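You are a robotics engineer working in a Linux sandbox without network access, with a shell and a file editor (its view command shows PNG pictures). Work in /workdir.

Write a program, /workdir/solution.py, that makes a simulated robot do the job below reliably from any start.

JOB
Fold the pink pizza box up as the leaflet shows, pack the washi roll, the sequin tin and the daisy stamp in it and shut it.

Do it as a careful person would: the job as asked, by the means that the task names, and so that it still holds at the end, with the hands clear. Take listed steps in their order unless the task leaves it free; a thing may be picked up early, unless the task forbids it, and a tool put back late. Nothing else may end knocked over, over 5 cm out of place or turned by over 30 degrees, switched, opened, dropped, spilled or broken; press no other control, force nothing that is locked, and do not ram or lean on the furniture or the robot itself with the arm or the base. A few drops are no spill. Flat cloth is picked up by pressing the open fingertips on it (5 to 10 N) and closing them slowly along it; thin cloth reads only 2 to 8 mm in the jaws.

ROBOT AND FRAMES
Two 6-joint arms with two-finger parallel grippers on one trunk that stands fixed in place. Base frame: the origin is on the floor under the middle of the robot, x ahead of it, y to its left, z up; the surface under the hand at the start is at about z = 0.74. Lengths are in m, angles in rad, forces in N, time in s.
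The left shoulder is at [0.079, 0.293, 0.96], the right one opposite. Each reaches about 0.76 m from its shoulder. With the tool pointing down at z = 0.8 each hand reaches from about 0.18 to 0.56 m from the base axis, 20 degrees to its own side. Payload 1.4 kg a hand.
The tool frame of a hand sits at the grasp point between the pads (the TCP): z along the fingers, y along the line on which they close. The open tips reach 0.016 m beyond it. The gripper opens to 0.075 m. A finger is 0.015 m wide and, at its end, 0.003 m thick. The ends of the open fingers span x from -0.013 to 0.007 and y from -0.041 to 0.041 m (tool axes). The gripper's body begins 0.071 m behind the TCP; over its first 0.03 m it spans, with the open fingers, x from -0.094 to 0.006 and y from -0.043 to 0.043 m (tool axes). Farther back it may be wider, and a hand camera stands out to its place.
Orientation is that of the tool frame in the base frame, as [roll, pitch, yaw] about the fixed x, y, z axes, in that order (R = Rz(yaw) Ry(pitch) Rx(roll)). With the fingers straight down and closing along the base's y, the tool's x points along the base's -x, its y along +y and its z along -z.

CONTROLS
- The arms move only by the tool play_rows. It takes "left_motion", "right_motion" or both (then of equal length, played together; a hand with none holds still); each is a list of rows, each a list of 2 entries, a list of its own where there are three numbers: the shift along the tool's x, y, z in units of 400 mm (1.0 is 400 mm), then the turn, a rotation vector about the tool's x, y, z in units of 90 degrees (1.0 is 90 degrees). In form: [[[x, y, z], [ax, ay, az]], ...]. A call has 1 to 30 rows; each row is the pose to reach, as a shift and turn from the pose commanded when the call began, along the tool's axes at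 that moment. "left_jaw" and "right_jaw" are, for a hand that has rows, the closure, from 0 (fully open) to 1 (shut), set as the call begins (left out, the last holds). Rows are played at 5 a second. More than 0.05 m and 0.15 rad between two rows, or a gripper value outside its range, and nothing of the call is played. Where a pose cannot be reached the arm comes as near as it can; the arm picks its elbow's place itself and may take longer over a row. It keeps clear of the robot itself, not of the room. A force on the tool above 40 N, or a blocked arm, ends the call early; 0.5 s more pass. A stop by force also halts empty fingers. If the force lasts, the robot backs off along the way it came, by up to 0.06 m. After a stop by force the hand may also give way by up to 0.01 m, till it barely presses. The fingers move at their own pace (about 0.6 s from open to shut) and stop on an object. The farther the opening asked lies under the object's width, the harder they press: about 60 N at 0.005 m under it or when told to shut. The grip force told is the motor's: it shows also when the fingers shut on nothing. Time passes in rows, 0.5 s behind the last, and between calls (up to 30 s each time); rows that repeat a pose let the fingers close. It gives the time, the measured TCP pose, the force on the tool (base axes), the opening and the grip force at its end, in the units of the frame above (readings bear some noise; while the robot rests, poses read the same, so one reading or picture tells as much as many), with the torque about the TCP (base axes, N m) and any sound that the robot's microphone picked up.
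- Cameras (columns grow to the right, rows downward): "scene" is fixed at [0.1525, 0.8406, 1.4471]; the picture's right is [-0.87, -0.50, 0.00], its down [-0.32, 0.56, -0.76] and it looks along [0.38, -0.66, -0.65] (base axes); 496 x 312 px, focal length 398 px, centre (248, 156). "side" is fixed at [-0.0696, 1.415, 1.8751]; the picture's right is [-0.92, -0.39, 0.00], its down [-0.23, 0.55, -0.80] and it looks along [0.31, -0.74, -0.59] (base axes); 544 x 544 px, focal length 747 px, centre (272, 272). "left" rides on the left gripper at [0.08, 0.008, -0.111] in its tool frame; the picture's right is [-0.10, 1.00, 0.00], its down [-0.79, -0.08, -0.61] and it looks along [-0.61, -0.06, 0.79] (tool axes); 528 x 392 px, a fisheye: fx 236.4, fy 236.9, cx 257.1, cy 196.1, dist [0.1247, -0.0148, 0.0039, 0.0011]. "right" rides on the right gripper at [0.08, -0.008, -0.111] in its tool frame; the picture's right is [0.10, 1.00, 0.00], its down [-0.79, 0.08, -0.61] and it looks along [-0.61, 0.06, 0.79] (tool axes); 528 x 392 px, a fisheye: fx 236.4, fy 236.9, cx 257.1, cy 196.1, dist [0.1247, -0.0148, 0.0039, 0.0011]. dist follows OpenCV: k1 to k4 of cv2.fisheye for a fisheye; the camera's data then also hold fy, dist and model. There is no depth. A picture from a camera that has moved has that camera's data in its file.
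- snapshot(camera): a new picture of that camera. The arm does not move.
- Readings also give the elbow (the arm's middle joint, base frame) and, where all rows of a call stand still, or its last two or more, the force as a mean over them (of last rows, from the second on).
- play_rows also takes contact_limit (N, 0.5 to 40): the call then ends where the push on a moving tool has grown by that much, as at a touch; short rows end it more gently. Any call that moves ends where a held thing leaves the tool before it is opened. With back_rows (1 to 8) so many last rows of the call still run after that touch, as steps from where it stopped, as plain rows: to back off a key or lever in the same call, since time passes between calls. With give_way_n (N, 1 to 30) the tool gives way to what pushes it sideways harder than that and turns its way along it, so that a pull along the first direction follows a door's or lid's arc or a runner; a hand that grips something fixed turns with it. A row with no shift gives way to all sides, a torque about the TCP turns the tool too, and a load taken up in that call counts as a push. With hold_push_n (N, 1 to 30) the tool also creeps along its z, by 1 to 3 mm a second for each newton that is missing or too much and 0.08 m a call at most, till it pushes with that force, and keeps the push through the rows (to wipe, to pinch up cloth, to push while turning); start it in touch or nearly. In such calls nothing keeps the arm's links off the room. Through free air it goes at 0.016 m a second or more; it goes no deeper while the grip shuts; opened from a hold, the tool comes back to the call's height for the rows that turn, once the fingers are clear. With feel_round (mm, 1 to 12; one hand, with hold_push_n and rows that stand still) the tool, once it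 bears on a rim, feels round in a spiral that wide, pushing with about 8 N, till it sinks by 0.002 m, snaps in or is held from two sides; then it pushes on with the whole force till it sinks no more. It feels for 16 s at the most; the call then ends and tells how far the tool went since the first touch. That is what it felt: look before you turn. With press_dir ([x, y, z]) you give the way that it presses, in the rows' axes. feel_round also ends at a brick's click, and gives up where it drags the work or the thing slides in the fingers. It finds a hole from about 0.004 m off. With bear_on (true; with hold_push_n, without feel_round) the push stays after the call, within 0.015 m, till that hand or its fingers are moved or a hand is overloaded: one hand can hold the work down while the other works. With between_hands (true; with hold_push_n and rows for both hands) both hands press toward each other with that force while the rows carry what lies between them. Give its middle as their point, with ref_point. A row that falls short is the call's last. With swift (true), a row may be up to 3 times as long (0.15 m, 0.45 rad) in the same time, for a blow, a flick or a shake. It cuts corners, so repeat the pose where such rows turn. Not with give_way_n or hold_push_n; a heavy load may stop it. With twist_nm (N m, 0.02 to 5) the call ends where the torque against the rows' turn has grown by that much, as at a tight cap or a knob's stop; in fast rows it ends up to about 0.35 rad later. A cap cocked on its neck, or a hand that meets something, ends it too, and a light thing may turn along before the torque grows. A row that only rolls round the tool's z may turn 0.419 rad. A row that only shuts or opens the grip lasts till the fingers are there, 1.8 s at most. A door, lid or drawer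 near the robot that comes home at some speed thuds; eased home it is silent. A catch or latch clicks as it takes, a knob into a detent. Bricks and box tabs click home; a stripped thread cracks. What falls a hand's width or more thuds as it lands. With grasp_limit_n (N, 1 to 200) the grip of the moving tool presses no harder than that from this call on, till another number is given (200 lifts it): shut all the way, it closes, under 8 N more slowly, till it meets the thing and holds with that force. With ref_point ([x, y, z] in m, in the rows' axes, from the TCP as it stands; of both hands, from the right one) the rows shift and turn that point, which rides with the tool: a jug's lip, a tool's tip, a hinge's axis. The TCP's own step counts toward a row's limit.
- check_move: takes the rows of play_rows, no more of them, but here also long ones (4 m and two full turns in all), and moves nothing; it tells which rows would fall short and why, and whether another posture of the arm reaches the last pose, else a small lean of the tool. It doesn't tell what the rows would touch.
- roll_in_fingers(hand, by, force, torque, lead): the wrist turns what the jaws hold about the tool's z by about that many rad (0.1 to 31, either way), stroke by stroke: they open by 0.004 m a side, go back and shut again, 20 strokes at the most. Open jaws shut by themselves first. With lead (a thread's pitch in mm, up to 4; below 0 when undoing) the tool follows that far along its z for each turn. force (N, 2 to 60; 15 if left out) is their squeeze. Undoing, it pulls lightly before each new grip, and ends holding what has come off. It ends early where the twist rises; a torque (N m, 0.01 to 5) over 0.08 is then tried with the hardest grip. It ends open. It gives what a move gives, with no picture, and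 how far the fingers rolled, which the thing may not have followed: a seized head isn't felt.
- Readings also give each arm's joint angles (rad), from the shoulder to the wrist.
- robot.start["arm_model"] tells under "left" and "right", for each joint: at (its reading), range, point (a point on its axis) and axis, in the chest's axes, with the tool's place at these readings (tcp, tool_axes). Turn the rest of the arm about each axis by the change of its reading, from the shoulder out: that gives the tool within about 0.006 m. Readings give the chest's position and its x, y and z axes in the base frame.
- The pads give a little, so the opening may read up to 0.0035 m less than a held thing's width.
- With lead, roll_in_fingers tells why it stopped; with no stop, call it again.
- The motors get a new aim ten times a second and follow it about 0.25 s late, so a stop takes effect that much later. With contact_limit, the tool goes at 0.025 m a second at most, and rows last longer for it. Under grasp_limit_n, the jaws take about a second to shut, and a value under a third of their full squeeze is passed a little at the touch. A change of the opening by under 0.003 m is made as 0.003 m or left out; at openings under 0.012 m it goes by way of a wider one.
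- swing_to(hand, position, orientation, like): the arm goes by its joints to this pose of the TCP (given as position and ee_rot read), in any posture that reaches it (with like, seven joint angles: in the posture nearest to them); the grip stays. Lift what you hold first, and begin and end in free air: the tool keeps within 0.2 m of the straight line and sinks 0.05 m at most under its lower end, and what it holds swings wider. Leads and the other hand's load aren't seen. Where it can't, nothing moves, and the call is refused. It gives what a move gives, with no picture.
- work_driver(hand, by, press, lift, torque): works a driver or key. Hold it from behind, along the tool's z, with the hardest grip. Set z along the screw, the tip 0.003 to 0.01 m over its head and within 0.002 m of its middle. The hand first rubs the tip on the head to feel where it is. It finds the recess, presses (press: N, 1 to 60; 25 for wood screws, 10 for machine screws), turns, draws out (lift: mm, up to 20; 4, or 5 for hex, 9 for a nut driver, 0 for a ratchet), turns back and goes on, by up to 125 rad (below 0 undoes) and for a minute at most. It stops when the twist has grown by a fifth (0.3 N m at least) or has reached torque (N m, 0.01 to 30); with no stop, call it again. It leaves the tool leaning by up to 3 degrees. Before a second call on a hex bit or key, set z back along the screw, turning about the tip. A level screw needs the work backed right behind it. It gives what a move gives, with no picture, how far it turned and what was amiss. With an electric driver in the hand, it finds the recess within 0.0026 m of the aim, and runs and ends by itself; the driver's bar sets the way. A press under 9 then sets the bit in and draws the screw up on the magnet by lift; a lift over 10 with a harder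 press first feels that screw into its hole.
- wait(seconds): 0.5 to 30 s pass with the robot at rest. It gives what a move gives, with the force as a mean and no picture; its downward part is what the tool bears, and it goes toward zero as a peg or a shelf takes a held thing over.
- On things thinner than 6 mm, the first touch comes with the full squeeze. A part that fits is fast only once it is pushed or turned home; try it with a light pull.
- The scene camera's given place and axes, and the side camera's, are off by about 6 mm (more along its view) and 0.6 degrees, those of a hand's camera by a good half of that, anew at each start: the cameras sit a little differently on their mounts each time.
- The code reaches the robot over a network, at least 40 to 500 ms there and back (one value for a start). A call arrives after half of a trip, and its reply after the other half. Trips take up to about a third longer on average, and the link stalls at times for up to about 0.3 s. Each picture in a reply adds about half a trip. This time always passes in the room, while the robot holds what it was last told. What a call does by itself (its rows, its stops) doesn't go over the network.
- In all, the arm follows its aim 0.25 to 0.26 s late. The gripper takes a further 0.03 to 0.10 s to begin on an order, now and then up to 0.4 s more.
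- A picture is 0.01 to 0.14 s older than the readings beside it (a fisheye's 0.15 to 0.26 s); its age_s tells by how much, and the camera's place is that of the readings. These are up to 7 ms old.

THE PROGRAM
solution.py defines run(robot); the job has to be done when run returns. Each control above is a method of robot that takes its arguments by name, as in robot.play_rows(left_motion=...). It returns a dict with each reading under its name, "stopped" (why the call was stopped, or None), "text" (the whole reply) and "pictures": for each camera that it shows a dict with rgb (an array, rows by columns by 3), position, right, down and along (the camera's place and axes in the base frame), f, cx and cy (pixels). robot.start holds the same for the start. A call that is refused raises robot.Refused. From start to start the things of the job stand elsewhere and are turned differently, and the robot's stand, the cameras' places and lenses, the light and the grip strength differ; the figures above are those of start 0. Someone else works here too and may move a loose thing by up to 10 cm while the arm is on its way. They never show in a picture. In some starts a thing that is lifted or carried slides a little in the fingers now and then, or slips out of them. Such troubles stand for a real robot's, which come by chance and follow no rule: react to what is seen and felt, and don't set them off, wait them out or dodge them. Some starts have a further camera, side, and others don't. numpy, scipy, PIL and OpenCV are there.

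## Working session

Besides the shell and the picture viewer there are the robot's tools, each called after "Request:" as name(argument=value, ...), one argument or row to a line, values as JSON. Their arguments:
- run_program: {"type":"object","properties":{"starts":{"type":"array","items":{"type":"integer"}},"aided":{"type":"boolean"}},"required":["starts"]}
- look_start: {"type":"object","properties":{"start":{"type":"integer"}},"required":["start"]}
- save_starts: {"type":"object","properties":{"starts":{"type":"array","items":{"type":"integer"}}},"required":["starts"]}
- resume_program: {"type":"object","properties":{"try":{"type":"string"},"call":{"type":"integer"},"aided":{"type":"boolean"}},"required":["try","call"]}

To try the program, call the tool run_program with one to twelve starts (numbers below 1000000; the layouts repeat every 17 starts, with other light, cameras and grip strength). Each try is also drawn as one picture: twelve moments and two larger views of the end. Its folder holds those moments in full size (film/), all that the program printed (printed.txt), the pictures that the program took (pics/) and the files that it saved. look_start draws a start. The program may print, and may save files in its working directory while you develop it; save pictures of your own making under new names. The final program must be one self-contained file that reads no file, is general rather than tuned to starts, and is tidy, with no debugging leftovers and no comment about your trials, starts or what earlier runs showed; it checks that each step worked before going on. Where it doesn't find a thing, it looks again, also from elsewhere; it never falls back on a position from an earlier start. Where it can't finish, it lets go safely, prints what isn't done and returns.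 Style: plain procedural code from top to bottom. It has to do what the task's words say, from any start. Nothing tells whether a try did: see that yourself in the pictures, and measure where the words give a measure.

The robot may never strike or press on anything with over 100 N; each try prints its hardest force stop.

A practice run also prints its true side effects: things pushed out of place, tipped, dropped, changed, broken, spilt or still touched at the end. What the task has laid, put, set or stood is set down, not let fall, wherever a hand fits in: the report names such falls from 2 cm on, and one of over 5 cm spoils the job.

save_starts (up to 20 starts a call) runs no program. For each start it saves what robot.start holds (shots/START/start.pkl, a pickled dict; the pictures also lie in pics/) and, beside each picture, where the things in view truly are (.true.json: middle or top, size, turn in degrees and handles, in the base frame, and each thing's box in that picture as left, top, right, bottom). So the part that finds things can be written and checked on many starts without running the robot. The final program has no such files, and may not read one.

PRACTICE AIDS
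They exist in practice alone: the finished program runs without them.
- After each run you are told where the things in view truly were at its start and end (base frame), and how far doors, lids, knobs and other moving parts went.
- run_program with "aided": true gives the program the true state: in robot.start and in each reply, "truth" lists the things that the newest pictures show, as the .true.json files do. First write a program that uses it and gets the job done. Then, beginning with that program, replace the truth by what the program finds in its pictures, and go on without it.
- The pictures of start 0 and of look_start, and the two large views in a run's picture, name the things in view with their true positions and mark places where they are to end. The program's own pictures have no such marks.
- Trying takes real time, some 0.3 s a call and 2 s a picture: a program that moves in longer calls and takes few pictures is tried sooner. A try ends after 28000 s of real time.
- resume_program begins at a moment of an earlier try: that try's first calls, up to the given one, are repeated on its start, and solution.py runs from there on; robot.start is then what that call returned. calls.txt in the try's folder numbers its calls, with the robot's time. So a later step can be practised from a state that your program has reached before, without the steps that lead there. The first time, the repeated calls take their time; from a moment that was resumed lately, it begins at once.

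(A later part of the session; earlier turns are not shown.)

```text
truly, parts that move: pink pizza box right side turns from 90 (shut) to 0 (open) degrees: -0 at the start, -0 to 142.8 on the way, 89.3 at the end; pink pizza box right front ear turns from 90 (shut) to 0 (open) degrees: -0 at the start, -13.5 to 147.8 on the way, 89.6 at the end; pink pizza box right back ear turns from 90 (shut) to 0 (open) degrees: 0 at the start, -13.7 to 148.4 on the way, 89.6 at the end; pink pizza box front wall turns from 90 (shut) to 0 (open) degrees: -0 at the start, -0.1 to 91.3 on the way, 89.4 at the end; pink pizza box wall top turns from 90 (shut) to 0 (open) degrees: -0 at the start, -0.2 to 97.5 on the way, 87.1 at the end; pink pizza box inner wall turns from 90 (shut) to 0 (open) degrees: 0 at the start, 0 to 107.1 on the way, 92 at the end; pink pizza box back wall turns from 90 (shut) to 0 (open) degrees: -0 at the start, -0.9 to 90.6 on the way, 89.9 at the end; pink pizza box right lid wing turns from 90 (shut) to 0 (open) degrees: 0 at the start, -0.2 to 151.9 on the way, 89.8 at the end

start 61: the program ran to its end; ended at 1316 s after 472 calls; force stops 0; side effects: none; picture: runs/099_start61/film.png
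truly, at the start (base frame, m): pink pizza box middle [0.416, 0.132, 0.741], turned -28.0 degrees; washi roll middle [0.412, -0.125, 0.752], turned -61.0 degrees; pink pizza box inside top [0.416, 0.134, 0.743], turned -28.0 degrees; sequin tin middle [0.487, -0.111, 0.752], turned -49.0 degrees; daisy stamp middle [0.54, -0.058, 0.753], turned -69.0 degrees; pink pizza box left side middle [0.326, 0.179, 0.741], turned to -0.0 degrees (shut 90.0, open 0.0); pink pizza box left front ear middle [0.282, 0.095, 0.741], turned to -0.0 degrees (shut 90.0, open 0.0); pink pizza box left back ear middle [0.369, 0.261, 0.741], turned to 0.0 degrees (shut 90.0, open 0.0); pink pizza box front wall middle [0.372, 0.05, 0.741], turned to -0.0 degrees (shut 90.0, open 0.0); pink pizza box wall top middle [0.36, 0.025, 0.741], turned to -0.0 degrees (shut 90.0, open 0.0); pink pizza box inner wall middle [0.347, 0.001, 0.741], turned to 0.0 degrees (shut 90.0, open 0.0); pink pizza box back wall middle [0.459, 0.215, 0.741], turned to -0.0 degrees (shut 90.0, open 0.0); pink pizza box left lid wing middle [0.421, 0.337, 0.741], turned to 0.0 degrees (shut 90.0, open 0.0); pink pizza box right side middle [0.505, 0.086, 0.741], turned to -0.0 degrees (shut 90.0, open 0.0); pink pizza box right front ear middle [0.461, 0.002, 0.741], turned to -0.0 degrees (shut 90.0, open 0.0); goods tray middle [0.481, -0.1, 0.746], turned -61.0 degrees
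truly, at the end (base frame, m): pink pizza box middle [0.417, 0.168, 0.741], turned 9.0 degrees; washi roll middle [0.408, 0.207, 0.751], turned 11.0 degrees; pink pizza box inside top [0.417, 0.17, 0.743], turned 9.0 degrees; sequin tin middle [0.394, 0.155, 0.751], turned 41.0 degrees; daisy stamp middle [0.442, 0.169, 0.752], turned -96.0 degrees; pink pizza box left back ear middle [0.358, 0.226, 0.766], turned to 89.4 degrees (shut 90.0, open 0.0); pink pizza box left front ear middle [0.38, 0.096, 0.766], turned to 89.6 degrees (shut 90.0, open 0.0); pink pizza box back wall middle [0.406, 0.238, 0.766], turned to 87.3 degrees (shut 90.0, open 0.0); pink pizza box wall top middle [0.427, 0.103, 0.79], turned to 86.9 degrees (shut 90.0, open 0.0); pink pizza box front wall middle [0.427, 0.1, 0.766], turned to 89.4 degrees (shut 90.0, open 0.0); pink pizza box lid flap middle [0.425, 0.111, 0.772], turned to 87.5 degrees (shut 90.0, open 0.0); pink pizza box inner wall middle [0.426, 0.107, 0.766], turned to 92.2 degrees (shut 90.0, open 0.0); pink pizza box right back ear middle [0.456, 0.241, 0.766], turned to 89.4 degrees (shut 90.0, open 0.0); goods tray middle [0.483, -0.099, 0.746], turned -61.0 degrees; pink pizza box left side middle [0.341, 0.157, 0.766], turned to 89.2 degrees (shut 90.0, open 0.0); pink pizza box lid middle [0.416, 0.176, 0.79], turned to 92.0 degrees (shut 90.0, open 0.0)
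truly, parts that move: pink pizza box left side turns from 90 (shut) to 0 (open) degrees: -0 at the start, -0 to 142.1 on the way, 89.2 at the end; pink pizza box left front ear turns from 90 (shut) to 0 (open) degrees: -0 at the start, -12.2 to 148.6 on the way, 89.6 at the end; pink pizza box left back ear turns from 90 (shut) to 0 (open) degrees: 0 at the start, -12.4 to 147.4 on the way, 89.4 at the end; pink pizza box front wall turns from 90 (shut) to 0 (open) degrees: -0 at the start, -0.1 to 91.1 on the way, 89.4 at the end; pink pizza box wall top turns from 90 (shut) to 0 (open) degrees: -0 at the start, -0.3 to 98 on the way, 86.9 at the end; pink pizza box inner wall turns from 90 (shut) to 0 (open) degrees: 0 at the start, 0 to 109.2 on the way, 92.2 at the end; pink pizza box back wall turns from 90 (shut) to 0 (open) degrees: -0 at the start, -0.8 to 90.5 on the way, 87.3 at the end; pink pizza box left lid wing turns from 90 (shut) to 0 (open) degrees: 0 at the start, -0.7 to 151.2 on the way, 88.9 at the end

start 62: the program ran to its end; ended at 1240 s after 463 calls; force stops 0; side effects: none; picture: runs/099_start62/film.png
truly, at the start (base frame, m): pink pizza box middle [0.447, 0.184, 0.741], turned -52.0 degrees; washi roll middle [0.481, -0.12, 0.752], turned 68.0 degrees; pink pizza box inside top [0.448, 0.185, 0.743], turned -52.0 degrees; sequin tin middle [0.423, -0.071, 0.752], turned 80.0 degrees; daisy stamp middle [0.349, -0.062, 0.753], turned 60.0 degrees; pink pizza box inner wall middle [0.33, 0.094, 0.741], turned to 0.0 degrees (shut 90.0, open 0.0); pink pizza box wall top middle [0.351, 0.11, 0.741], turned to -0.0 degrees (shut 90.0, open 0.0); pink pizza box front wall middle [0.373, 0.127, 0.741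], turned to -0.0 degrees (shut 90.0, open 0.0); pink pizza box left front ear middle [0.31, 0.206, 0.741], turned to -0.0 degrees (shut 90.0, open 0.0); pink pizza box right front ear middle [0.433, 0.047, 0.741], turned to -0.0 degrees (shut 90.0, open 0.0); goods tray middle [0.419, -0.082, 0.746], turned 68.0 degrees; pink pizza box left side middle [0.385, 0.264, 0.741], turned to -0.0 degrees (shut 90.0, open 0.0); pink pizza box right side middle [0.508, 0.105, 0.741], turned to -0.0 degrees (shut 90.0, open 0.0); pink pizza box back wall middle [0.52, 0.241, 0.741], turned to -0.0 degrees (shut 90.0, open 0.0); pink pizza box left back ear middle [0.458, 0.321, 0.741], turned to 0.0 degrees (shut 90.0, open 0.0); pink pizza box right back ear middle [0.581, 0.162, 0.741], turned to 0.0 degrees (shut 90.0, open 0.0)
truly, at the end (base frame, m): pink pizza box middle [0.407, 0.175, 0.741], turned 10.0 degrees; sequin tin middle [0.384, 0.159, 0.751], turned 154.0 degrees; daisy stamp middle [0.435, 0.168, 0.752], turned -5.0 degrees; pink pizza box left back ear middle [0.347, 0.232, 0.766], turned to 89.6 degrees (shut 90.0, open 0.0); goods tray middle [0.419, -0.08, 0.746], turned 68.0 degrees; pink pizza box left front ear middle [0.371, 0.102, 0.766], turned to 89.6 degrees (shut 90.0, open 0.0); pink pizza box back wall middle [0.395, 0.243, 0.766], turned to 89.8 degrees (shut 90.0, open 0.0); pink pizza box wall top middle [0.418, 0.11, 0.79], turned to 87.9 degrees (shut 90.0, open 0.0); pink pizza box front wall middle [0.418, 0.107, 0.766], turned to 89.4 degrees (shut 90.0, open 0.0); pink pizza box inner wall middle [0.417, 0.114, 0.766], turned to 91.2 degrees (shut 90.0, open 0.0); pink pizza box lid flap middle [0.417, 0.117, 0.768], turned to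 89.2 degrees (shut 90.0, open 0.0); pink pizza box left side middle [0.331, 0.162, 0.766], turned to 89.2 degrees (shut 90.0, open 0.0); pink pizza box left lid wing middle [0.335, 0.165, 0.771], turned to 88.5 degrees (shut 90.0, open 0.0); pink pizza box lid middle [0.406, 0.18, 0.789], turned to 90.9 degrees (shut 90.0, open 0.0); pink pizza box right front ear middle [0.465, 0.118, 0.766], turned to 89.6 degrees (shut 90.0, open 0.0); pink pizza box right lid wing middle [0.477, 0.189, 0.771], turned to 90.8 degrees (shut 90.0, open 0.0)
truly, parts that move: pink pizza box inner wall turns from 90 (shut) to 0 (open) degrees: 0 at the start, 0 to 106.5 on the way, 91.2 at the end; pink pizza box wall top turns from 90 (shut) to 0 (open) degrees: -0 at the start, -0.3 to 97.3 on the way, 87.9 at the end; pink pizza box front wall turns from 90 (shut) to 0 (open) degrees: -0 at the start, -0 to 91.5 on the way, 89.4 at the end; pink pizza box left front ear turns from 90 (shut) to 0 (open) degrees: -0 at the start, -11.8 to 148.3 on the way, 89.6 at the end; pink pizza box right front ear turns from 90 (shut) to 0 (open) degrees: -0 at the start, -9.9 to 147.9 on the way, 89.6 at the end; pink pizza box left side turns from 90 (shut) to 0 (open) degrees: -0 at the start, -0.1 to 142 on the way, 89.2 at the end; pink pizza box right side turns from 90 (shut) to 0 (open) degrees: -0 at the start, -0 to 141.1 on the way, 89.2 at the end; pink pizza box back wall turns from 90 (shut) to 0 (open) degrees: -0 at the start, -0.8 to 90.5 on the way, 89.8 at the end

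start 63: the program ran to its end; ended at 1431 s after 483 calls; force stops 0; side effects: none; picture: runs/099_start63/film.png
truly, at the start (base frame, m): pink pizza box middle [0.477, 0.243, 0.741], turned 16.0 degrees; washi roll middle [0.566, -0.067, 0.752], turned 75.0 degrees; pink pizza box inside top [0.476, 0.244, 0.743], turned 16.0 degrees; sequin tin middle [0.503, -0.025, 0.752], turned 87.0 degrees; daisy stamp middle [0.428, -0.026, 0.753], turned 67.0 degrees; pink pizza box left side middle [0.38, 0.215, 0.741], turned to -0.0 degrees (shut 90.0, open 0.0); pink pizza box left back ear middle [0.355, 0.304, 0.741], turned to 0.0 degrees (shut 90.0, open 0.0); pink pizza box left front ear middle [0.407, 0.124, 0.741], turned to -0.0 degrees (shut 90.0, open 0.0); pink pizza box back wall middle [0.451, 0.332, 0.741], turned to -0.0 degrees (shut 90.0, open 0.0); pink pizza box left lid wing middle [0.339, 0.395, 0.741], turned to 0.0 degrees (shut 90.0, open 0.0); pink pizza box front wall middle [0.503, 0.153, 0.741], turned to -0.0 degrees (shut 90.0, open 0.0); pink pizza box wall top middle [0.51, 0.127, 0.741], turned to -0.0 degrees (shut 90.0, open 0.0); pink pizza box lid middle [0.427, 0.417, 0.741], turned to 0.0 degrees (shut 90.0, open 0.0); pink pizza box inner wall middle [0.518, 0.101, 0.741], turned to 0.0 degrees (shut 90.0, open 0.0); pink pizza box right side middle [0.574, 0.271, 0.741], turned to -0.0 degrees (shut 90.0, open 0.0); pink pizza box right back ear middle [0.548, 0.36, 0.741], turned to 0.0 degrees (shut 90.0, open 0.0)
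truly, at the end (base frame, m): pink pizza box middle [0.417, 0.171, 0.741], turned 9.0 degrees; washi roll middle [0.406, 0.206, 0.751], turned 149.0 degrees; sequin tin middle [0.392, 0.16, 0.751], turned 170.0 degrees; daisy stamp middle [0.445, 0.166, 0.752], turned -5.0 degrees; pink pizza box left back ear middle [0.357, 0.228, 0.766], turned to 89.6 degrees (shut 90.0, open 0.0); pink pizza box left front ear middle [0.38, 0.099, 0.766], turned to 89.6 degrees (shut 90.0, open 0.0); pink pizza box back wall middle [0.406, 0.24, 0.766], turned to 89.6 degrees (shut 90.0, open 0.0); pink pizza box wall top middle [0.427, 0.106, 0.79], turned to 87.0 degrees (shut 90.0, open 0.0); pink pizza box front wall middle [0.428, 0.103, 0.766], turned to 89.4 degrees (shut 90.0, open 0.0); pink pizza box inner wall middle [0.427, 0.11, 0.766], turned to 92.1 degrees (shut 90.0, open 0.0); pink pizza box lid flap middle [0.426, 0.113, 0.769], turned to 89.2 degrees (shut 90.0, open 0.0); pink pizza box right back ear middle [0.456, 0.244, 0.766], turned to 89.6 degrees (shut 90.0, open 0.0); goods tray middle [0.499, -0.036, 0.746], turned 75.0 degrees; pink pizza box left side middle [0.341, 0.159, 0.766], turned to 89.2 degrees (shut 90.0, open 0.0); pink pizza box left lid wing middle [0.345, 0.162, 0.771], turned to 88.8 degrees (shut 90.0, open 0.0); pink pizza box lid middle [0.416, 0.176, 0.789], turned to 90.9 degrees (shut 90.0, open 0.0)
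truly, parts that move: pink pizza box left side turns from 90 (shut) to 0 (open) degrees: -0 at the start, -0 to 141.6 on the way, 89.2 at the end; pink pizza box left back ear turns from 90 (shut) to 0 (open) degrees: 0 at the start, -11.3 to 148.1 on the way, 89.6 at the end; pink pizza box left front ear turns from 90 (shut) to 0 (open) degrees: -0 at the start, -11.1 to 148.7 on the way, 89.6 at the end; pink pizza box back wall turns from 90 (shut) to 0 (open) degrees: -0 at the start, -0.9 to 90.5 on the way, 89.6 at the end; pink pizza box left lid wing turns from 90 (shut) to 0 (open) degrees: 0 at the start, -1 to 150.9 on the way, 88.8 at the end; pink pizza box front wall turns from 90 (shut) to 0 (open) degrees: -0 at the start, -1.5 to 91.1 on the way, 89.4 at the end; pink pizza box wall top turns from 90 (shut) to 0 (open) degrees: -0 at the start, -0.3 to 97.6 on the way, 87 at the end; pink pizza box lid turns from 90 (shut) to 0 (open) degrees: 0 at the start, -2.2 to 90.9 on the way, 90.9 at the end

start 64: the program ran to its end; ended at 1285 s after 449 calls; force stops 0; side effects: none; picture: runs/099_start64/film.png
truly, at the start (base frame, m): pink pizza box middle [0.365, 0.073, 0.741], turned -83.0 degrees; washi roll middle [0.55, -0.173, 0.752], turned 131.0 degrees; pink pizza box inside top [0.366, 0.073, 0.743], turned -83.0 degrees; sequin tin middle [0.48, -0.202, 0.752], turned 143.0 degrees; daisy stamp middle [0.439, -0.264, 0.753], turned 123.0 degrees; pink pizza box front wall middle [0.272, 0.061, 0.741], turned to -0.0 degrees (shut 90.0, open 0.0); pink pizza box wall top middle [0.245, 0.058, 0.741], turned to -0.0 degrees (shut 90.0, open 0.0); pink pizza box inner wall middle [0.218, 0.055, 0.741],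 turned to 0.0 degrees (shut 90.0, open 0.0); pink pizza box right front ear middle [0.283, -0.039, 0.741], turned to -0.0 degrees (shut 90.0, open 0.0); goods tray middle [0.488, -0.211, 0.746], turned 131.0 degrees; pink pizza box left front ear middle [0.258, 0.161, 0.741], turned to -0.0 degrees (shut 90.0, open 0.0); pink pizza box right side middle [0.377, -0.027, 0.741], turned to -0.0 degrees (shut 90.0, open 0.0); pink pizza box left side middle [0.352, 0.173, 0.741], turned to -0.0 degrees (shut 90.0, open 0.0); pink pizza box back wall middle [0.457, 0.085, 0.741], turned to -0.0 degrees (shut 90.0, open 0.0); pink pizza box right back ear middle [0.469, -0.015, 0.741], turned to 0.0 degrees (shut 90.0, open 0.0); pink pizza box left back ear middle [0.444, 0.185, 0.741], turned to 0.0 degrees (shut 90.0, open 0.0)
truly, at the end (base frame, m): pink pizza box middle [0.428, 0.179, 0.741], turned 9.0 degrees; pink pizza box left back ear middle [0.368, 0.236, 0.766], turned to 89.6 degrees (shut 90.0, open 0.0); pink pizza box left front ear middle [0.392, 0.106, 0.766], turned to 89.6 degrees (shut 90.0, open 0.0); pink pizza box back wall middle [0.417, 0.247, 0.766], turned to 89.7 degrees (shut 90.0, open 0.0); pink pizza box wall top middle [0.439, 0.114, 0.79], turned to 86.8 degrees (shut 90.0, open 0.0); pink pizza box front wall middle [0.439, 0.11, 0.766], turned to 89.4 degrees (shut 90.0, open 0.0); pink pizza box inner wall middle [0.438, 0.117, 0.766], turned to 92.4 degrees (shut 90.0, open 0.0); pink pizza box lid flap middle [0.438, 0.121, 0.769], turned to 89.1 degrees (shut 90.0, open 0.0); pink pizza box left side middle [0.352, 0.166, 0.766], turned to 89.2 degrees (shut 90.0, open 0.0); pink pizza box left lid wing middle [0.356, 0.17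, 0.771], turned to 88.6 degrees (shut 90.0, open 0.0); pink pizza box lid middle [0.427, 0.184, 0.789], turned to 91.0 degrees (shut 90.0, open 0.0); pink pizza box right front ear middle [0.486, 0.121, 0.766], turned to 89.6 degrees (shut 90.0, open 0.0); pink pizza box right lid wing middle [0.499, 0.193, 0.771], turned to 90.5 degrees (shut 90.0, open 0.0); pink pizza box right side middle [0.504, 0.191, 0.766], turned to 89.2 degrees (shut 90.0, open 0.0); goods tray middle [0.488, -0.211, 0.746], turned 131.0 degrees
truly, parts that move: pink pizza box front wall turns from 90 (shut) to 0 (open) degrees: -0 at the start, -0 to 91.4 on the way, 89.4 at the end; pink pizza box wall top turns from 90 (shut) to 0 (open) degrees: -0 at the start, -0.3 to 97.7 on the way, 86.8 at the end; pink pizza box inner wall turns from 90 (shut) to 0 (open) degrees: 0 at the start, 0 to 106.8 on the way, 92.4 at the end; pink pizza box right front ear turns from 90 (shut) to 0 (open) degrees: -0 at the start, -11.6 to 147.5 on the way, 89.6 at the end; pink pizza box left front ear turns from 90 (shut) to 0 (open) degrees: -0 at the start, -11.1 to 148.8 on the way, 89.6 at the end; pink pizza box right side turns from 90 (shut) to 0 (open) degrees: -0 at the start, -0 to 141.9 on the way, 89.2 at the end; pink pizza box left side turns from 90 (shut) to 0 (open) degrees: -0 at the start, -0 to 141.7 on the way, 89.2 at the end; pink pizza box back wall turns from 90 (shut) to 0 (open) degrees: -0 at the start, -0.8 to 90.6 on the way, 89.7 at the end

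start 65: the program ran to its end; ended at 1373 s after 467 calls; force stops 0; side effects: none; picture: runs/099_start65/film.png
truly, at the start (base frame, m): pink pizza box middle [0.46, 0.279, 0.741], turned -160.0 degrees; washi roll middle [0.593, -0.082, 0.752], turned 99.0 degrees; pink pizza box inside top [0.461, 0.277, 0.743], turned -160.0 degrees; sequin tin middle [0.518, -0.07, 0.752], turned 111.0 degrees; daisy stamp middle [0.45, -0.101, 0.753], turned 91.0 degrees; pink pizza box right side middle [0.366, 0.244, 0.741], turned to -0.0 degrees (shut 90.0, open 0.0); pink pizza box right back ear middle [0.398, 0.157, 0.741], turned to 0.0 degrees (shut 90.0, open 0.0); pink pizza box right front ear middle [0.333, 0.333, 0.741], turned to -0.0 degrees (shut 90.0, open 0.0); pink pizza box back wall middle [0.492, 0.191, 0.741], turned to -0.0 degrees (shut 90.0, open 0.0); pink pizza box front wall middle [0.428, 0.366, 0.741], turned to -0.0 degrees (shut 90.0, open 0.0); pink pizza box right lid wing middle [0.439, 0.075, 0.741], turned to 0.0 degrees (shut 90.0, open 0.0); pink pizza box wall top middle [0.419, 0.392, 0.741], turned to -0.0 degrees (shut 90.0, open 0.0); pink pizza box inner wall middle [0.41, 0.417, 0.741], turned to 0.0 degrees (shut 90.0, open 0.0); pink pizza box lid middle [0.522, 0.108, 0.741], turned to 0.0 degrees (shut 90.0, open 0.0); pink pizza box left side middle [0.555, 0.313, 0.741], turned to -0.0 degrees (shut 90.0, open 0.0); pink pizza box left back ear middle [0.586, 0.226, 0.741], turned to 0.0 degrees (shut 90.0, open 0.0)
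truly, at the end (base frame, m): pink pizza box middle [0.418, 0.171, 0.741], turned 9.0 degrees; washi roll middle [0.409, 0.212, 0.751], turned 165.0 degrees; pink pizza box inside top [0.418, 0.172, 0.743], turned 9.0 degrees; sequin tin middle [0.39, 0.159, 0.751], turned -158.0 degrees; pink pizza box left back ear middle [0.359, 0.228, 0.766], turned to 89.4 degrees (shut 90.0, open 0.0); pink pizza box left front ear middle [0.381, 0.098, 0.766], turned to 89.6 degrees (shut 90.0, open 0.0); pink pizza box back wall middle [0.407, 0.24, 0.766], turned to 87.3 degrees (shut 90.0, open 0.0); pink pizza box wall top middle [0.428, 0.105, 0.79], turned to 87.0 degrees (shut 90.0, open 0.0); pink pizza box front wall middle [0.428, 0.102, 0.766], turned to 89.4 degrees (shut 90.0, open 0.0); pink pizza box lid flap middle [0.427, 0.114, 0.771], turned to 87.5 degrees (shut 90.0, open 0.0); pink pizza box right back ear middle [0.457, 0.244, 0.766], turned to 89.4 degrees (shut 90.0, open 0.0); pink pizza box inner wall middle [0.427, 0.109, 0.766], turned to 92.2 degrees (shut 90.0, open 0.0); pink pizza box lid middle [0.417, 0.178, 0.79], turned to 92.0 degrees (shut 90.0, open 0.0); pink pizza box left side middle [0.342, 0.159, 0.766], turned to 89.2 degrees (shut 90.0, open 0.0); pink pizza box left lid wing middle [0.346, 0.164, 0.772], turned to 88.9 degrees (shut 90.0, open 0.0); pink pizza box right front ear middle [0.475, 0.113, 0.766], turned to 89.6 degrees (shut 90.0, open 0.0)
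truly, parts that move: pink pizza box right side turns from 90 (shut) to 0 (open) degrees: -0 at the start, -0 to 142.4 on the way, 89.2 at the end; pink pizza box right back ear turns from 90 (shut) to 0 (open) degrees: 0 at the start, -13.1 to 148.3 on the way, 89.4 at the end; pink pizza box right front ear turns from 90 (shut) to 0 (open) degrees: -0 at the start, -12.8 to 147.7 on the way, 89.6 at the end; pink pizza box back wall turns from 90 (shut) to 0 (open) degrees: -0 at the start, -1.7 to 90.5 on the way, 87.3 at the end; pink pizza box front wall turns from 90 (shut) to 0 (open) degrees: -0 at the start, -0.5 to 91 on the way, 89.4 at the end; pink pizza box right lid wing turns from 90 (shut) to 0 (open) degrees: 0 at the start, 0 to 151.9 on the way, 89.7 at the end; pink pizza box wall top turns from 90 (shut) to 0 (open) degrees: -0 at the start, -0.3 to 97.9 on the way, 87 at the end; pink pizza box inner wall turns from 90 (shut) to 0 (open) degrees: 0 at the start, 0 to 109.1 on the way, 92.2 at the end

start 66: the program ran to its end; ended at 1233 s after 483 calls; force stops 0; side effects: none; picture: runs/099_start66/film.png
truly, at the start (base frame, m): pink pizza box middle [0.452, 0.18, 0.741], turned -19.0 degrees; washi roll middle [0.454, -0.085, 0.752], turned -117.0 degrees; pink pizza box inside top [0.453, 0.181, 0.743], turned -19.0 degrees; sequin tin middle [0.507, -0.139, 0.752], turned -105.0 degrees; daisy stamp middle [0.58, -0.155, 0.753], turned -125.0 degrees; pink pizza box left front ear middle [0.326, 0.123, 0.741], turned to -0.0 degrees (shut 90.0, open 0.0); pink pizza box inner wall middle [0.404, 0.04, 0.741], turned to 0.0 degrees (shut 90.0, open 0.0); pink pizza box wall top middle [0.413, 0.066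, 0.741], turned to -0.0 degrees (shut 90.0, open 0.0); pink pizza box left side middle [0.357, 0.213, 0.741], turned to -0.0 degrees (shut 90.0, open 0.0); pink pizza box front wall middle [0.422, 0.092, 0.741], turned to -0.0 degrees (shut 90.0, open 0.0); goods tray middle [0.512, -0.129, 0.746], turned -117.0 degrees; pink pizza box left back ear middle [0.388, 0.3, 0.741], turned to 0.0 degrees (shut 90.0, open 0.0); pink pizza box right front ear middle [0.516, 0.057, 0.741], turned to -0.0 degrees (shut 90.0, open 0.0); pink pizza box back wall middle [0.483, 0.268, 0.741], turned to -0.0 degrees (shut 90.0, open 0.0); pink pizza box right side middle [0.547, 0.146, 0.741], turned to -0.0 degrees (shut 90.0, open 0.0); pink pizza box left lid wing middle [0.428, 0.383, 0.741], turned to 0.0 degrees (shut 90.0, open 0.0)
truly, at the end (base frame, m): pink pizza box middle [0.406, 0.168, 0.741], turned 8.0 degrees; daisy stamp middle [0.432, 0.163, 0.752], turned 173.0 degrees; pink pizza box left back ear middle [0.348, 0.227, 0.766], turned to 89.4 degrees (shut 90.0, open 0.0); pink pizza box left front ear middle [0.368, 0.097, 0.766], turned to 89.6 degrees (shut 90.0, open 0.0); pink pizza box back wall middle [0.396, 0.238, 0.766], turned to 87.3 degrees (shut 90.0, open 0.0); pink pizza box wall top middle [0.415, 0.103, 0.79], turned to 89.3 degrees (shut 90.0, open 0.0); pink pizza box front wall middle [0.416, 0.1, 0.766], turned to 89.4 degrees (shut 90.0, open 0.0); pink pizza box lid flap middle [0.414, 0.111, 0.771], turned to 87.3 degrees (shut 90.0, open 0.0); pink pizza box inner wall middle [0.415, 0.107, 0.766], turned to 89.8 degrees (shut 90.0, open 0.0); pink pizza box left side middle [0.33, 0.158, 0.766], turned to 89.2 degrees (shut 90.0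, open 0.0); pink pizza box lid middle [0.405, 0.176, 0.79], turned to 92.2 degrees (shut 90.0, open 0.0); pink pizza box left lid wing middle [0.334, 0.162, 0.772], turned to 88.6 degrees (shut 90.0, open 0.0); pink pizza box right front ear middle [0.462, 0.11, 0.766], turned to 89.6 degrees (shut 90.0, open 0.0); goods tray middle [0.511, -0.124, 0.746], turned -118.0 degrees; pink pizza box right lid wing middle [0.477, 0.182, 0.772], turned to 90.3 degrees (shut 90.0, open 0.0); pink pizza box right side middle [0.482, 0.179, 0.766], turned to 89.2 degrees (shut 90.0, open 0.0)
truly, parts that move: pink pizza box left front ear turns from 90 (shut) to 0 (open) degrees: -0 at the start, -11.8 to 148.3 on the way, 89.6 at the end; pink pizza box inner wall turns from 90 (shut) to 0 (open) degrees: 0 at the start, 0 to 106.6 on the way, 89.8 at the end; pink pizza box wall top turns from 90 (shut) to 0 (open) degrees: -0 at the start, -0.3 to 97.4 on the way, 89.3 at the end; pink pizza box left side turns from 90 (shut) to 0 (open) degrees: -0 at the start, -0.1 to 142 on the way, 89.2 at the end; pink pizza box front wall turns from 90 (shut) to 0 (open) degrees: -0 at the start, -0 to 91.2 on the way, 89.4 at the end; pink pizza box left back ear turns from 90 (shut) to 0 (open) degrees: 0 at the start, -12.1 to 147.9 on the way, 89.4 at the end; pink pizza box right front ear turns from 90 (shut) to 0 (open) degrees: -0 at the start, -11.7 to 148 on the way, 89.6 at the end; pink pizza box back wall turns from 90 (shut) to 0 (open) degrees: -0 at the start, -0.8 to 90.6 on the way, 87.3 at the end

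start 67: the program ran to its end; ended at 1344 s after 441 calls; force stops 0; side effects: none; picture: runs/099_start67/film.png
truly, at the start (base frame, m): pink pizza box middle [0.401, 0.193, 0.741], turned -96.0 degrees; washi roll middle [0.477, -0.074, 0.752], turned -171.0 degrees; pink pizza box inside top [0.403, 0.193, 0.743], turned -96.0 degrees; sequin tin middle [0.465, -0.149, 0.752], turned -159.0 degrees; daisy stamp middle [0.497, -0.217, 0.753], turned -179.0 degrees; pink pizza box front wall middle [0.308, 0.203, 0.741], turned to -0.0 degrees (shut 90.0, open 0.0); pink pizza box wall top middle [0.281, 0.206, 0.741], turned to -0.0 degrees (shut 90.0, open 0.0); pink pizza box inner wall middle [0.254, 0.208, 0.741], turned to 0.0 degrees (shut 90.0, open 0.0); pink pizza box left front ear middle [0.317, 0.303, 0.741], turned to -0.0 degrees (shut 90.0, open 0.0); pink pizza box left side middle [0.411, 0.293, 0.741], turned to -0.0 degrees (shut 90.0, open 0.0); pink pizza box right front ear middle [0.296, 0.103, 0.741], turned to -0.0 degrees (shut 90.0, open 0.0); pink pizza box right side middle [0.391, 0.093, 0.741], turned to -0.0 degrees (shut 90.0, open 0.0); pink pizza box back wall middle [0.494, 0.184, 0.741], turned to -0.0 degrees (shut 90.0, open 0.0); pink pizza box left back ear middle [0.503, 0.284, 0.741], turned to 0.0 degrees (shut 90.0, open 0.0); pink pizza box right back ear middle [0.483, 0.084, 0.741], turned to 0.0 degrees (shut 90.0, open 0.0); pink pizza box lid middle [0.581, 0.175, 0.741], turned to 0.0 degrees (shut 90.0, open 0.0)
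truly, at the end (base frame, m): pink pizza box middle [0.418, 0.174, 0.741], turned 9.0 degrees; pink pizza box left back ear middle [0.359, 0.231, 0.766], turned to 89.6 degrees (shut 90.0, open 0.0); pink pizza box left front ear middle [0.382, 0.101, 0.766], turned to 89.6 degrees (shut 90.0, open 0.0); pink pizza box back wall middle [0.408, 0.242, 0.766], turned to 89.9 degrees (shut 90.0, open 0.0); pink pizza box wall top middle [0.429, 0.108, 0.79], turned to 86.9 degrees (shut 90.0, open 0.0); pink pizza box front wall middle [0.429, 0.105, 0.766], turned to 89.4 degrees (shut 90.0, open 0.0); pink pizza box inner wall middle [0.428, 0.112, 0.766], turned to 92.2 degrees (shut 90.0, open 0.0); pink pizza box lid flap middle [0.428, 0.115, 0.767], turned to 88.6 degrees (shut 90.0, open 0.0); pink pizza box left side middle [0.343, 0.162, 0.766], turned to 89.3 degrees (shut 90.0, open 0.0); pink pizza box left lid wing middle [0.346, 0.165, 0.77], turned to 88.2 degrees (shut 90.0, open 0.0); pink pizza box lid middle [0.418, 0.179, 0.788], turned to 91.6 degrees (shut 90.0, open 0.0); pink pizza box right front ear middle [0.476, 0.116, 0.766], turned to 89.6 degrees (shut 90.0, open 0.0); goods tray middle [0.48, -0.151, 0.746], turned -171.0 degrees; pink pizza box right lid wing middle [0.489, 0.187, 0.77], turned to 90.8 degrees (shut 90.0, open 0.0); pink pizza box right side middle [0.494, 0.185, 0.766], turned to 89.3 degrees (shut 90.0, open 0.0)
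truly, parts that move: pink pizza box front wall turns from 90 (shut) to 0 (open) degrees: -0 at the start, -0 to 90.9 on the way, 89.4 at the end; pink pizza box wall top turns from 90 (shut) to 0 (open) degrees: -0 at the start, -0.3 to 97.5 on the way, 86.9 at the end; pink pizza box inner wall turns from 90 (shut) to 0 (open) degrees: 0 at the start, 0 to 109.5 on the way, 92.2 at the end; pink pizza box left front ear turns from 90 (shut) to 0 (open) degrees: -0 at the start, -12.1 to 148.6 on the way, 89.6 at the end; pink pizza box left side turns from 90 (shut) to 0 (open) degrees: -0 at the start, -0.1 to 142.1 on the way, 89.3 at the end; pink pizza box right front ear turns from 90 (shut) to 0 (open) degrees: -0 at the start, -13.1 to 147.4 on the way, 89.6 at the end; pink pizza box right side turns from 90 (shut) to 0 (open) degrees: -0 at the start, -0 to 142.6 on the way, 89.3 at the end; pink pizza box back wall turns from 90 (shut) to 0 (open) degrees: -0 at the start, -0.8 to 90.6 on the way, 89.9 at the end

start 68: the program ran to its end; ended at 1203 s after 460 calls; force stops 0; side effects: none; picture: runs/099_start68/film.png
truly, at the start (base frame, m): pink pizza box middle [0.422, 0.224, 0.741], turned -38.0 degrees; washi roll middle [0.449, -0.203, 0.752], turned 47.0 degrees; pink pizza box inside top [0.423, 0.226, 0.743], turned -38.0 degrees; sequin tin middle [0.412, -0.137, 0.752], turned 59.0 degrees; daisy stamp middle [0.346, -0.102, 0.753], turned 39.0 degrees; pink pizza box inner wall middle [0.331, 0.108, 0.741], turned to 0.0 degrees (shut 90.0, open 0.0); pink pizza box wall top middle [0.347, 0.129, 0.741], turned to -0.0 degrees (shut 90.0, open 0.0); pink pizza box front wall middle [0.364, 0.151, 0.741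], turned to -0.0 degrees (shut 90.0, open 0.0); pink pizza box left front ear middle [0.284, 0.212, 0.741], turned to -0.0 degrees (shut 90.0, open 0.0); pink pizza box right front ear middle [0.442, 0.088, 0.741], turned to -0.0 degrees (shut 90.0, open 0.0); pink pizza box left side middle [0.343, 0.286, 0.741], turned to -0.0 degrees (shut 90.0, open 0.0); pink pizza box right side middle [0.501, 0.162, 0.741], turned to -0.0 degrees (shut 90.0, open 0.0); goods tray middle [0.404, -0.145, 0.746], turned 47.0 degrees; pink pizza box back wall middle [0.479, 0.298, 0.741], turned to -0.0 degrees (shut 90.0, open 0.0); pink pizza box left back ear middle [0.4, 0.359, 0.741], turned to 0.0 degrees (shut 90.0, open 0.0); pink pizza box right back ear middle [0.558, 0.235, 0.741], turned to 0.0 degrees (shut 90.0, open 0.0)
truly, at the end (base frame, m): pink pizza box middle [0.418, 0.173, 0.741], turned 9.0 degrees; pink pizza box left front ear middle [0.381, 0.101, 0.766], turned to 89.6 degrees (shut 90.0, open 0.0); pink pizza box left back ear middle [0.359, 0.231, 0.766], turned to 89.6 degrees (shut 90.0, open 0.0); pink pizza box back wall middle [0.408, 0.242, 0.766], turned to 89.8 degrees (shut 90.0, open 0.0); pink pizza box wall top middle [0.428, 0.108, 0.79], turned to 86.4 degrees (shut 90.0, open 0.0); goods tray middle [0.407, -0.144, 0.746], turned 47.0 degrees; pink pizza box front wall middle [0.429, 0.105, 0.766], turned to 89.4 degrees (shut 90.0, open 0.0); pink pizza box inner wall middle [0.428, 0.112, 0.766], turned to 92.7 degrees (shut 90.0, open 0.0); pink pizza box lid flap middle [0.427, 0.115, 0.768], turned to 89.2 degrees (shut 90.0, open 0.0); pink pizza box left side middle [0.342, 0.161, 0.766], turned to 89.2 degrees (shut 90.0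, open 0.0); pink pizza box left lid wing middle [0.346, 0.165, 0.771], turned to 88.5 degrees (shut 90.0, open 0.0); pink pizza box lid middle [0.418, 0.178, 0.789], turned to 91.0 degrees (shut 90.0, open 0.0); pink pizza box right front ear middle [0.475, 0.115, 0.766], turned to 89.6 degrees (shut 90.0, open 0.0); pink pizza box right lid wing middle [0.489, 0.187, 0.771], turned to 90.0 degrees (shut 90.0, open 0.0); pink pizza box right side middle [0.494, 0.185, 0.766], turned to 89.2 degrees (shut 90.0, open 0.0)
truly, parts that move: pink pizza box inner wall turns from 90 (shut) to 0 (open) degrees: 0 at the start, 0 to 106.9 on the way, 92.7 at the end; pink pizza box wall top turns from 90 (shut) to 0 (open) degrees: -0 at the start, -0.3 to 97.6 on the way, 86.4 at the end; pink pizza box front wall turns from 90 (shut) to 0 (open) degrees: -0 at the start, -0.1 to 91.2 on the way, 89.4 at the end; pink pizza box left front ear turns from 90 (shut) to 0 (open) degrees: -0 at the start, -12 to 148.4 on the way, 89.6 at the end; pink pizza box right front ear turns from 90 (shut) to 0 (open) degrees: -0 at the start, -11.6 to 148.1 on the way, 89.6 at the end; pink pizza box left side turns from 90 (shut) to 0 (open) degrees: -0 at the start, -0.1 to 142.1 on the way, 89.2 at the end; pink pizza box right side turns from 90 (shut) to 0 (open) degrees: -0 at the start, -0.1 to 141.9 on the way, 89.2 at the end; pink pizza box back wall turns from 90 (shut) to 0 (open) degrees: -0 at the start, -0.8 to 90.6 on the way, 89.8 at the end

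start 69: the program ran to its end; ended at 1249 s after 472 calls; force stops 0; side effects: none; picture: runs/099_start69/film.png
truly, at the start (base frame, m): pink pizza box middle [0.448, 0.274, 0.741], turned -7.0 degrees; washi roll middle [0.357, -0.138, 0.752], turned -96.0 degrees; pink pizza box inside top [0.449, 0.276, 0.743], turned -7.0 degrees; sequin tin middle [0.427, -0.169, 0.752], turned -84.0 degrees; daisy stamp middle [0.5, -0.157, 0.753], turned -104.0 degrees; goods tray middle [0.428, -0.157, 0.746], turned -96.0 degrees; pink pizza box left front ear middle [0.337, 0.192, 0.741], turned to -0.0 degrees (shut 90.0, open 0.0); pink pizza box left side middle [0.348, 0.286, 0.741], turned to -0.0 degrees (shut 90.0, open 0.0); pink pizza box front wall middle [0.437, 0.182, 0.741], turned to -0.0 degrees (shut 90.0, open 0.0); pink pizza box wall top middle [0.434, 0.154, 0.741], turned to -0.0 degrees (shut 90.0, open 0.0); pink pizza box inner wall middle [0.431, 0.128, 0.741], turned to 0.0 degrees (shut 90.0, open 0.0); pink pizza box left back ear middle [0.36, 0.378, 0.741], turned to 0.0 degrees (shut 90.0, open 0.0); pink pizza box back wall middle [0.46, 0.367, 0.741], turned to -0.0 degrees (shut 90.0, open 0.0); pink pizza box right front ear middle [0.537, 0.168, 0.741], turned to -0.0 degrees (shut 90.0, open 0.0); pink pizza box right side middle [0.548, 0.262, 0.741], turned to -0.0 degrees (shut 90.0, open 0.0); pink pizza box left lid wing middle [0.381, 0.468, 0.741], turned to 0.0 degrees (shut 90.0, open 0.0)
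truly, at the end (base frame, m): pink pizza box middle [0.417, 0.174, 0.741], turned 9.0 degrees; washi roll middle [0.409, 0.209, 0.751], turned -25.0 degrees; pink pizza box inside top [0.417, 0.175, 0.743], turned 9.0 degrees; sequin tin middle [0.391, 0.162, 0.751], turned 12.0 degrees; daisy stamp middle [0.443, 0.167, 0.752], turned 174.0 degrees; pink pizza box left back ear middle [0.357, 0.231, 0.766], turned to 89.6 degrees (shut 90.0, open 0.0); pink pizza box back wall middle [0.406, 0.242, 0.766], turned to 89.9 degrees (shut 90.0, open 0.0); pink pizza box wall top middle [0.427, 0.108, 0.79], turned to 86.4 degrees (shut 90.0, open 0.0); pink pizza box front wall middle [0.428, 0.105, 0.766], turned to 89.4 degrees (shut 90.0, open 0.0); pink pizza box inner wall middle [0.427, 0.112, 0.766], turned to 92.7 degrees (shut 90.0, open 0.0); pink pizza box right back ear middle [0.456, 0.247, 0.766], turned to 89.6 degrees (shut 90.0, open 0.0); pink pizza box lid flap middle [0.426, 0.116, 0.767], turned to 88.6 degrees (shut 90.0, open 0.0); goods tray middle [0.43, -0.159, 0.746], turned -95.0 degrees; pink pizza box left side middle [0.341, 0.162, 0.766], turned to 89.3 degrees (shut 90.0, open 0.0); pink pizza box left lid wing middle [0.345, 0.165, 0.77], turned to 88.3 degrees (shut 90.0, open 0.0); pink pizza box lid middle [0.416, 0.179, 0.788], turned to 91.6 degrees (shut 90.0, open 0.0)
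truly, parts that move: pink pizza box left front ear turns from 90 (shut) to 0 (open) degrees: -0 at the start, -12.2 to 148.3 on the way, 89.6 at the end; pink pizza box left side turns from 90 (shut) to 0 (open) degrees: -0 at the start, -0 to 142.2 on the way, 89.3 at the end; pink pizza box front wall turns from 90 (shut) to 0 (open) degrees: -0 at the start, -0 to 91.3 on the way, 89.4 at the end; pink pizza box wall top turns from 90 (shut) to 0 (open) degrees: -0 at the start, -0.3 to 97.6 on the way, 86.4 at the end; pink pizza box inner wall turns from 90 (shut) to 0 (open) degrees: 0 at the start, 0 to 109 on the way, 92.7 at the end; pink pizza box left back ear turns from 90 (shut) to 0 (open) degrees: 0 at the start, -12.5 to 147.8 on the way, 89.6 at the end; pink pizza box back wall turns from 90 (shut) to 0 (open) degrees: -0 at the start, -0.8 to 90.6 on the way, 89.9 at the end; pink pizza box right front ear turns from 90 (shut) to 0 (open) degrees: -0 at the start, -11.2 to 147.9 on the way, 89.6 at the end
```

```bash
cd /workdir && for d in runs/099_start*; do echo "== $d: $(cat $d/printed.txt | head -5)"; done; ls runs/099_start58 runs/099_start58/film; ls runs/099_start58/pics | tail -12
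```

```text
== runs/099_start58: 
== runs/099_start59: 
== runs/099_start60: 
== runs/099_start61: 
== runs/099_start62: 
== runs/099_start63: 
== runs/099_start64: 
== runs/099_start65: 
== runs/099_start66: 
== runs/099_start67: 
== runs/099_start68: 
== runs/099_start69: 
runs/099_start58:
calls.txt
film
film.png
pics
printed.txt
solution.py

runs/099_start58/film:
00_0s.png
01_43s.png
02_83s.png
03_140s.png
04_201s.png
05_293s.png
06_420s.png
07_584s.png
08_767s.png
09_952s.png
10_1111s.png
11_1287s.png
462_left.json
462_left.png
463_right.json
463_right.png
472_left.json
472_left.png
473_right.json
473_right.png
499_left.json
499_left.png
500_right.json
500_right.png
```

View /workdir/runs/099_start58/film.png

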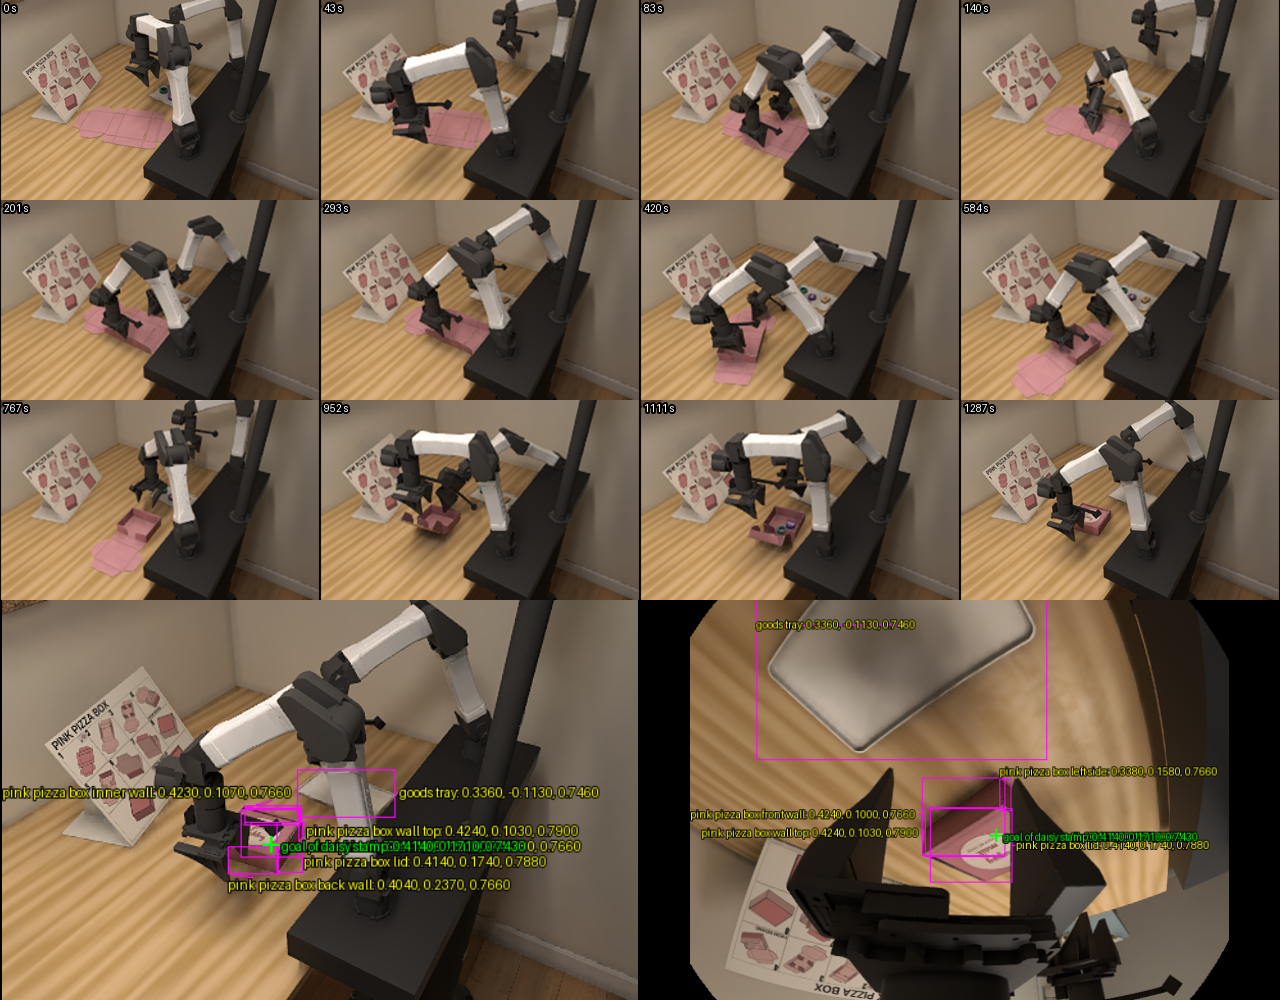

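```bash
cd /workdir && cat > dev/ends.py <<'E'
import sys,glob,cv2,numpy as np,json
tiles=[]
for d in sorted(glob.glob(f'/workdir/runs/{sys.argv[1]}_start*'),key=lambda s:int(s.split('start')[1])):
    L=sorted(glob.glob(d+'/pics/*_left.png'),key=lambda s:int(s.split('/')[-1].split('_')[0]))
    R=sorted(glob.glob(d+'/pics/*_right.png'),key=lambda s:int(s.split('/')[-1].split('_')[0]))
    row=[]
    for p in (L[-3],L[-1]):
        im=cv2.imread(p)[60:330,110:410]
        im=np.clip(im*(110/im.mean()),0,255).astype(np.uint8)
        row.append(cv2.resize(im,(250,225),interpolation=cv2.INTER_AREA))
    t=np.hstack(row);cv2.putText(t,d.split('start')[1],(4,18),0,0.6,(0,255,255),2);tiles.append(t)
while len(tiles)%3: tiles.append(np.zeros_like(tiles[0]))
cv2.imwrite('/workdir/v/ends.png',np.vstack([np.hstack(tiles[i:i+3]) for i in range(0,len(tiles),3)]))
E
python3 dev/ends.py 099
```

```text
(no output)
```

View /workdir/v/ends.png

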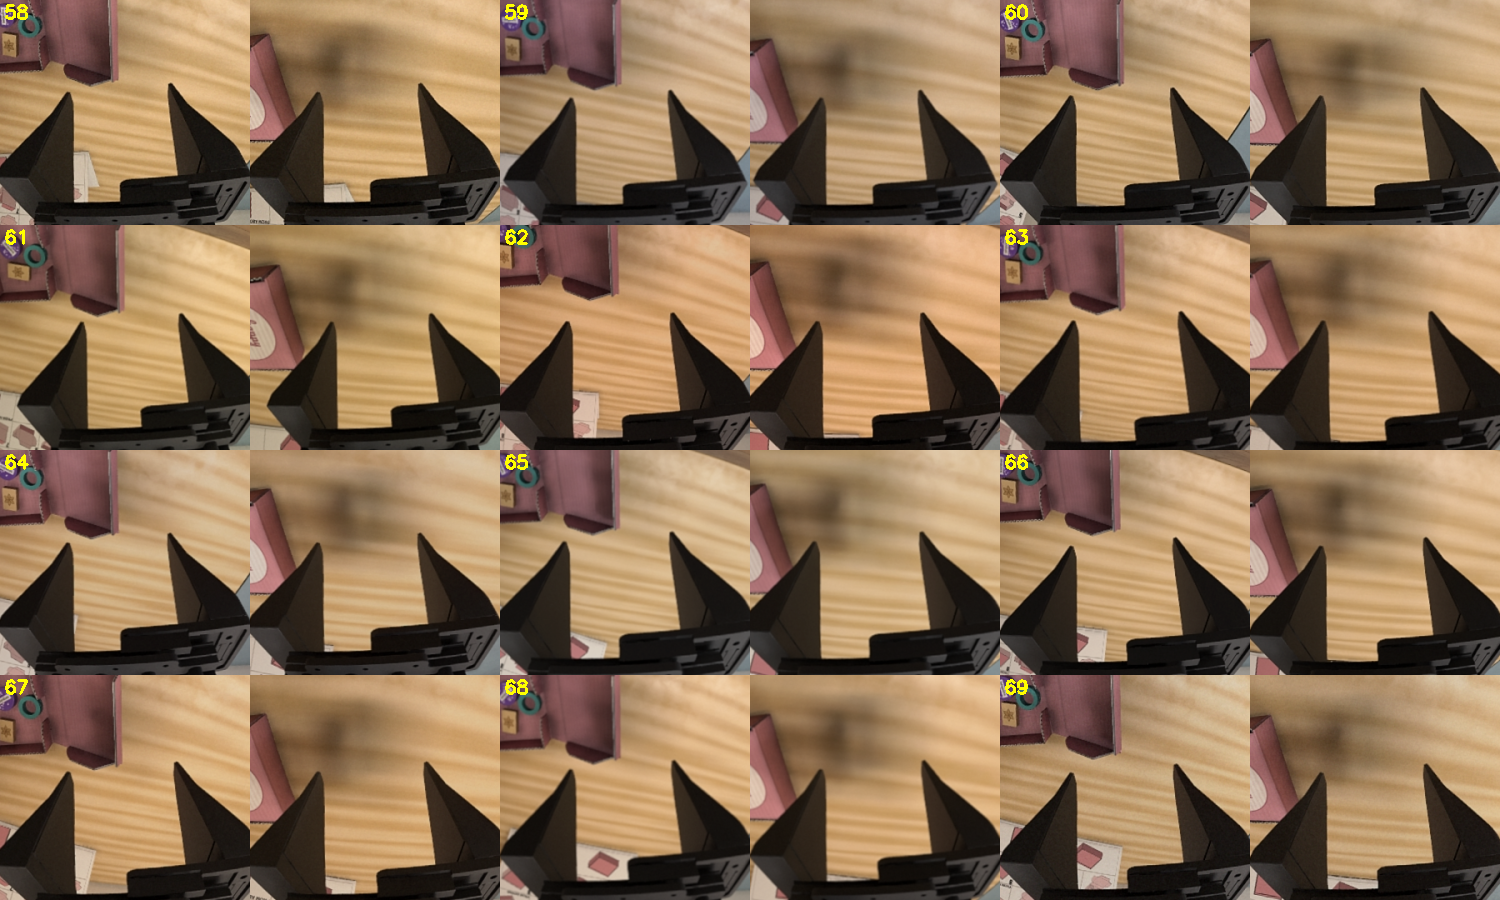

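```bash
cd /workdir && sed -i 's/\[60:330,110:410\]/[0:225,0:250]/' dev/ends.py && python3 dev/ends.py 099
```

```text
(no output)
```

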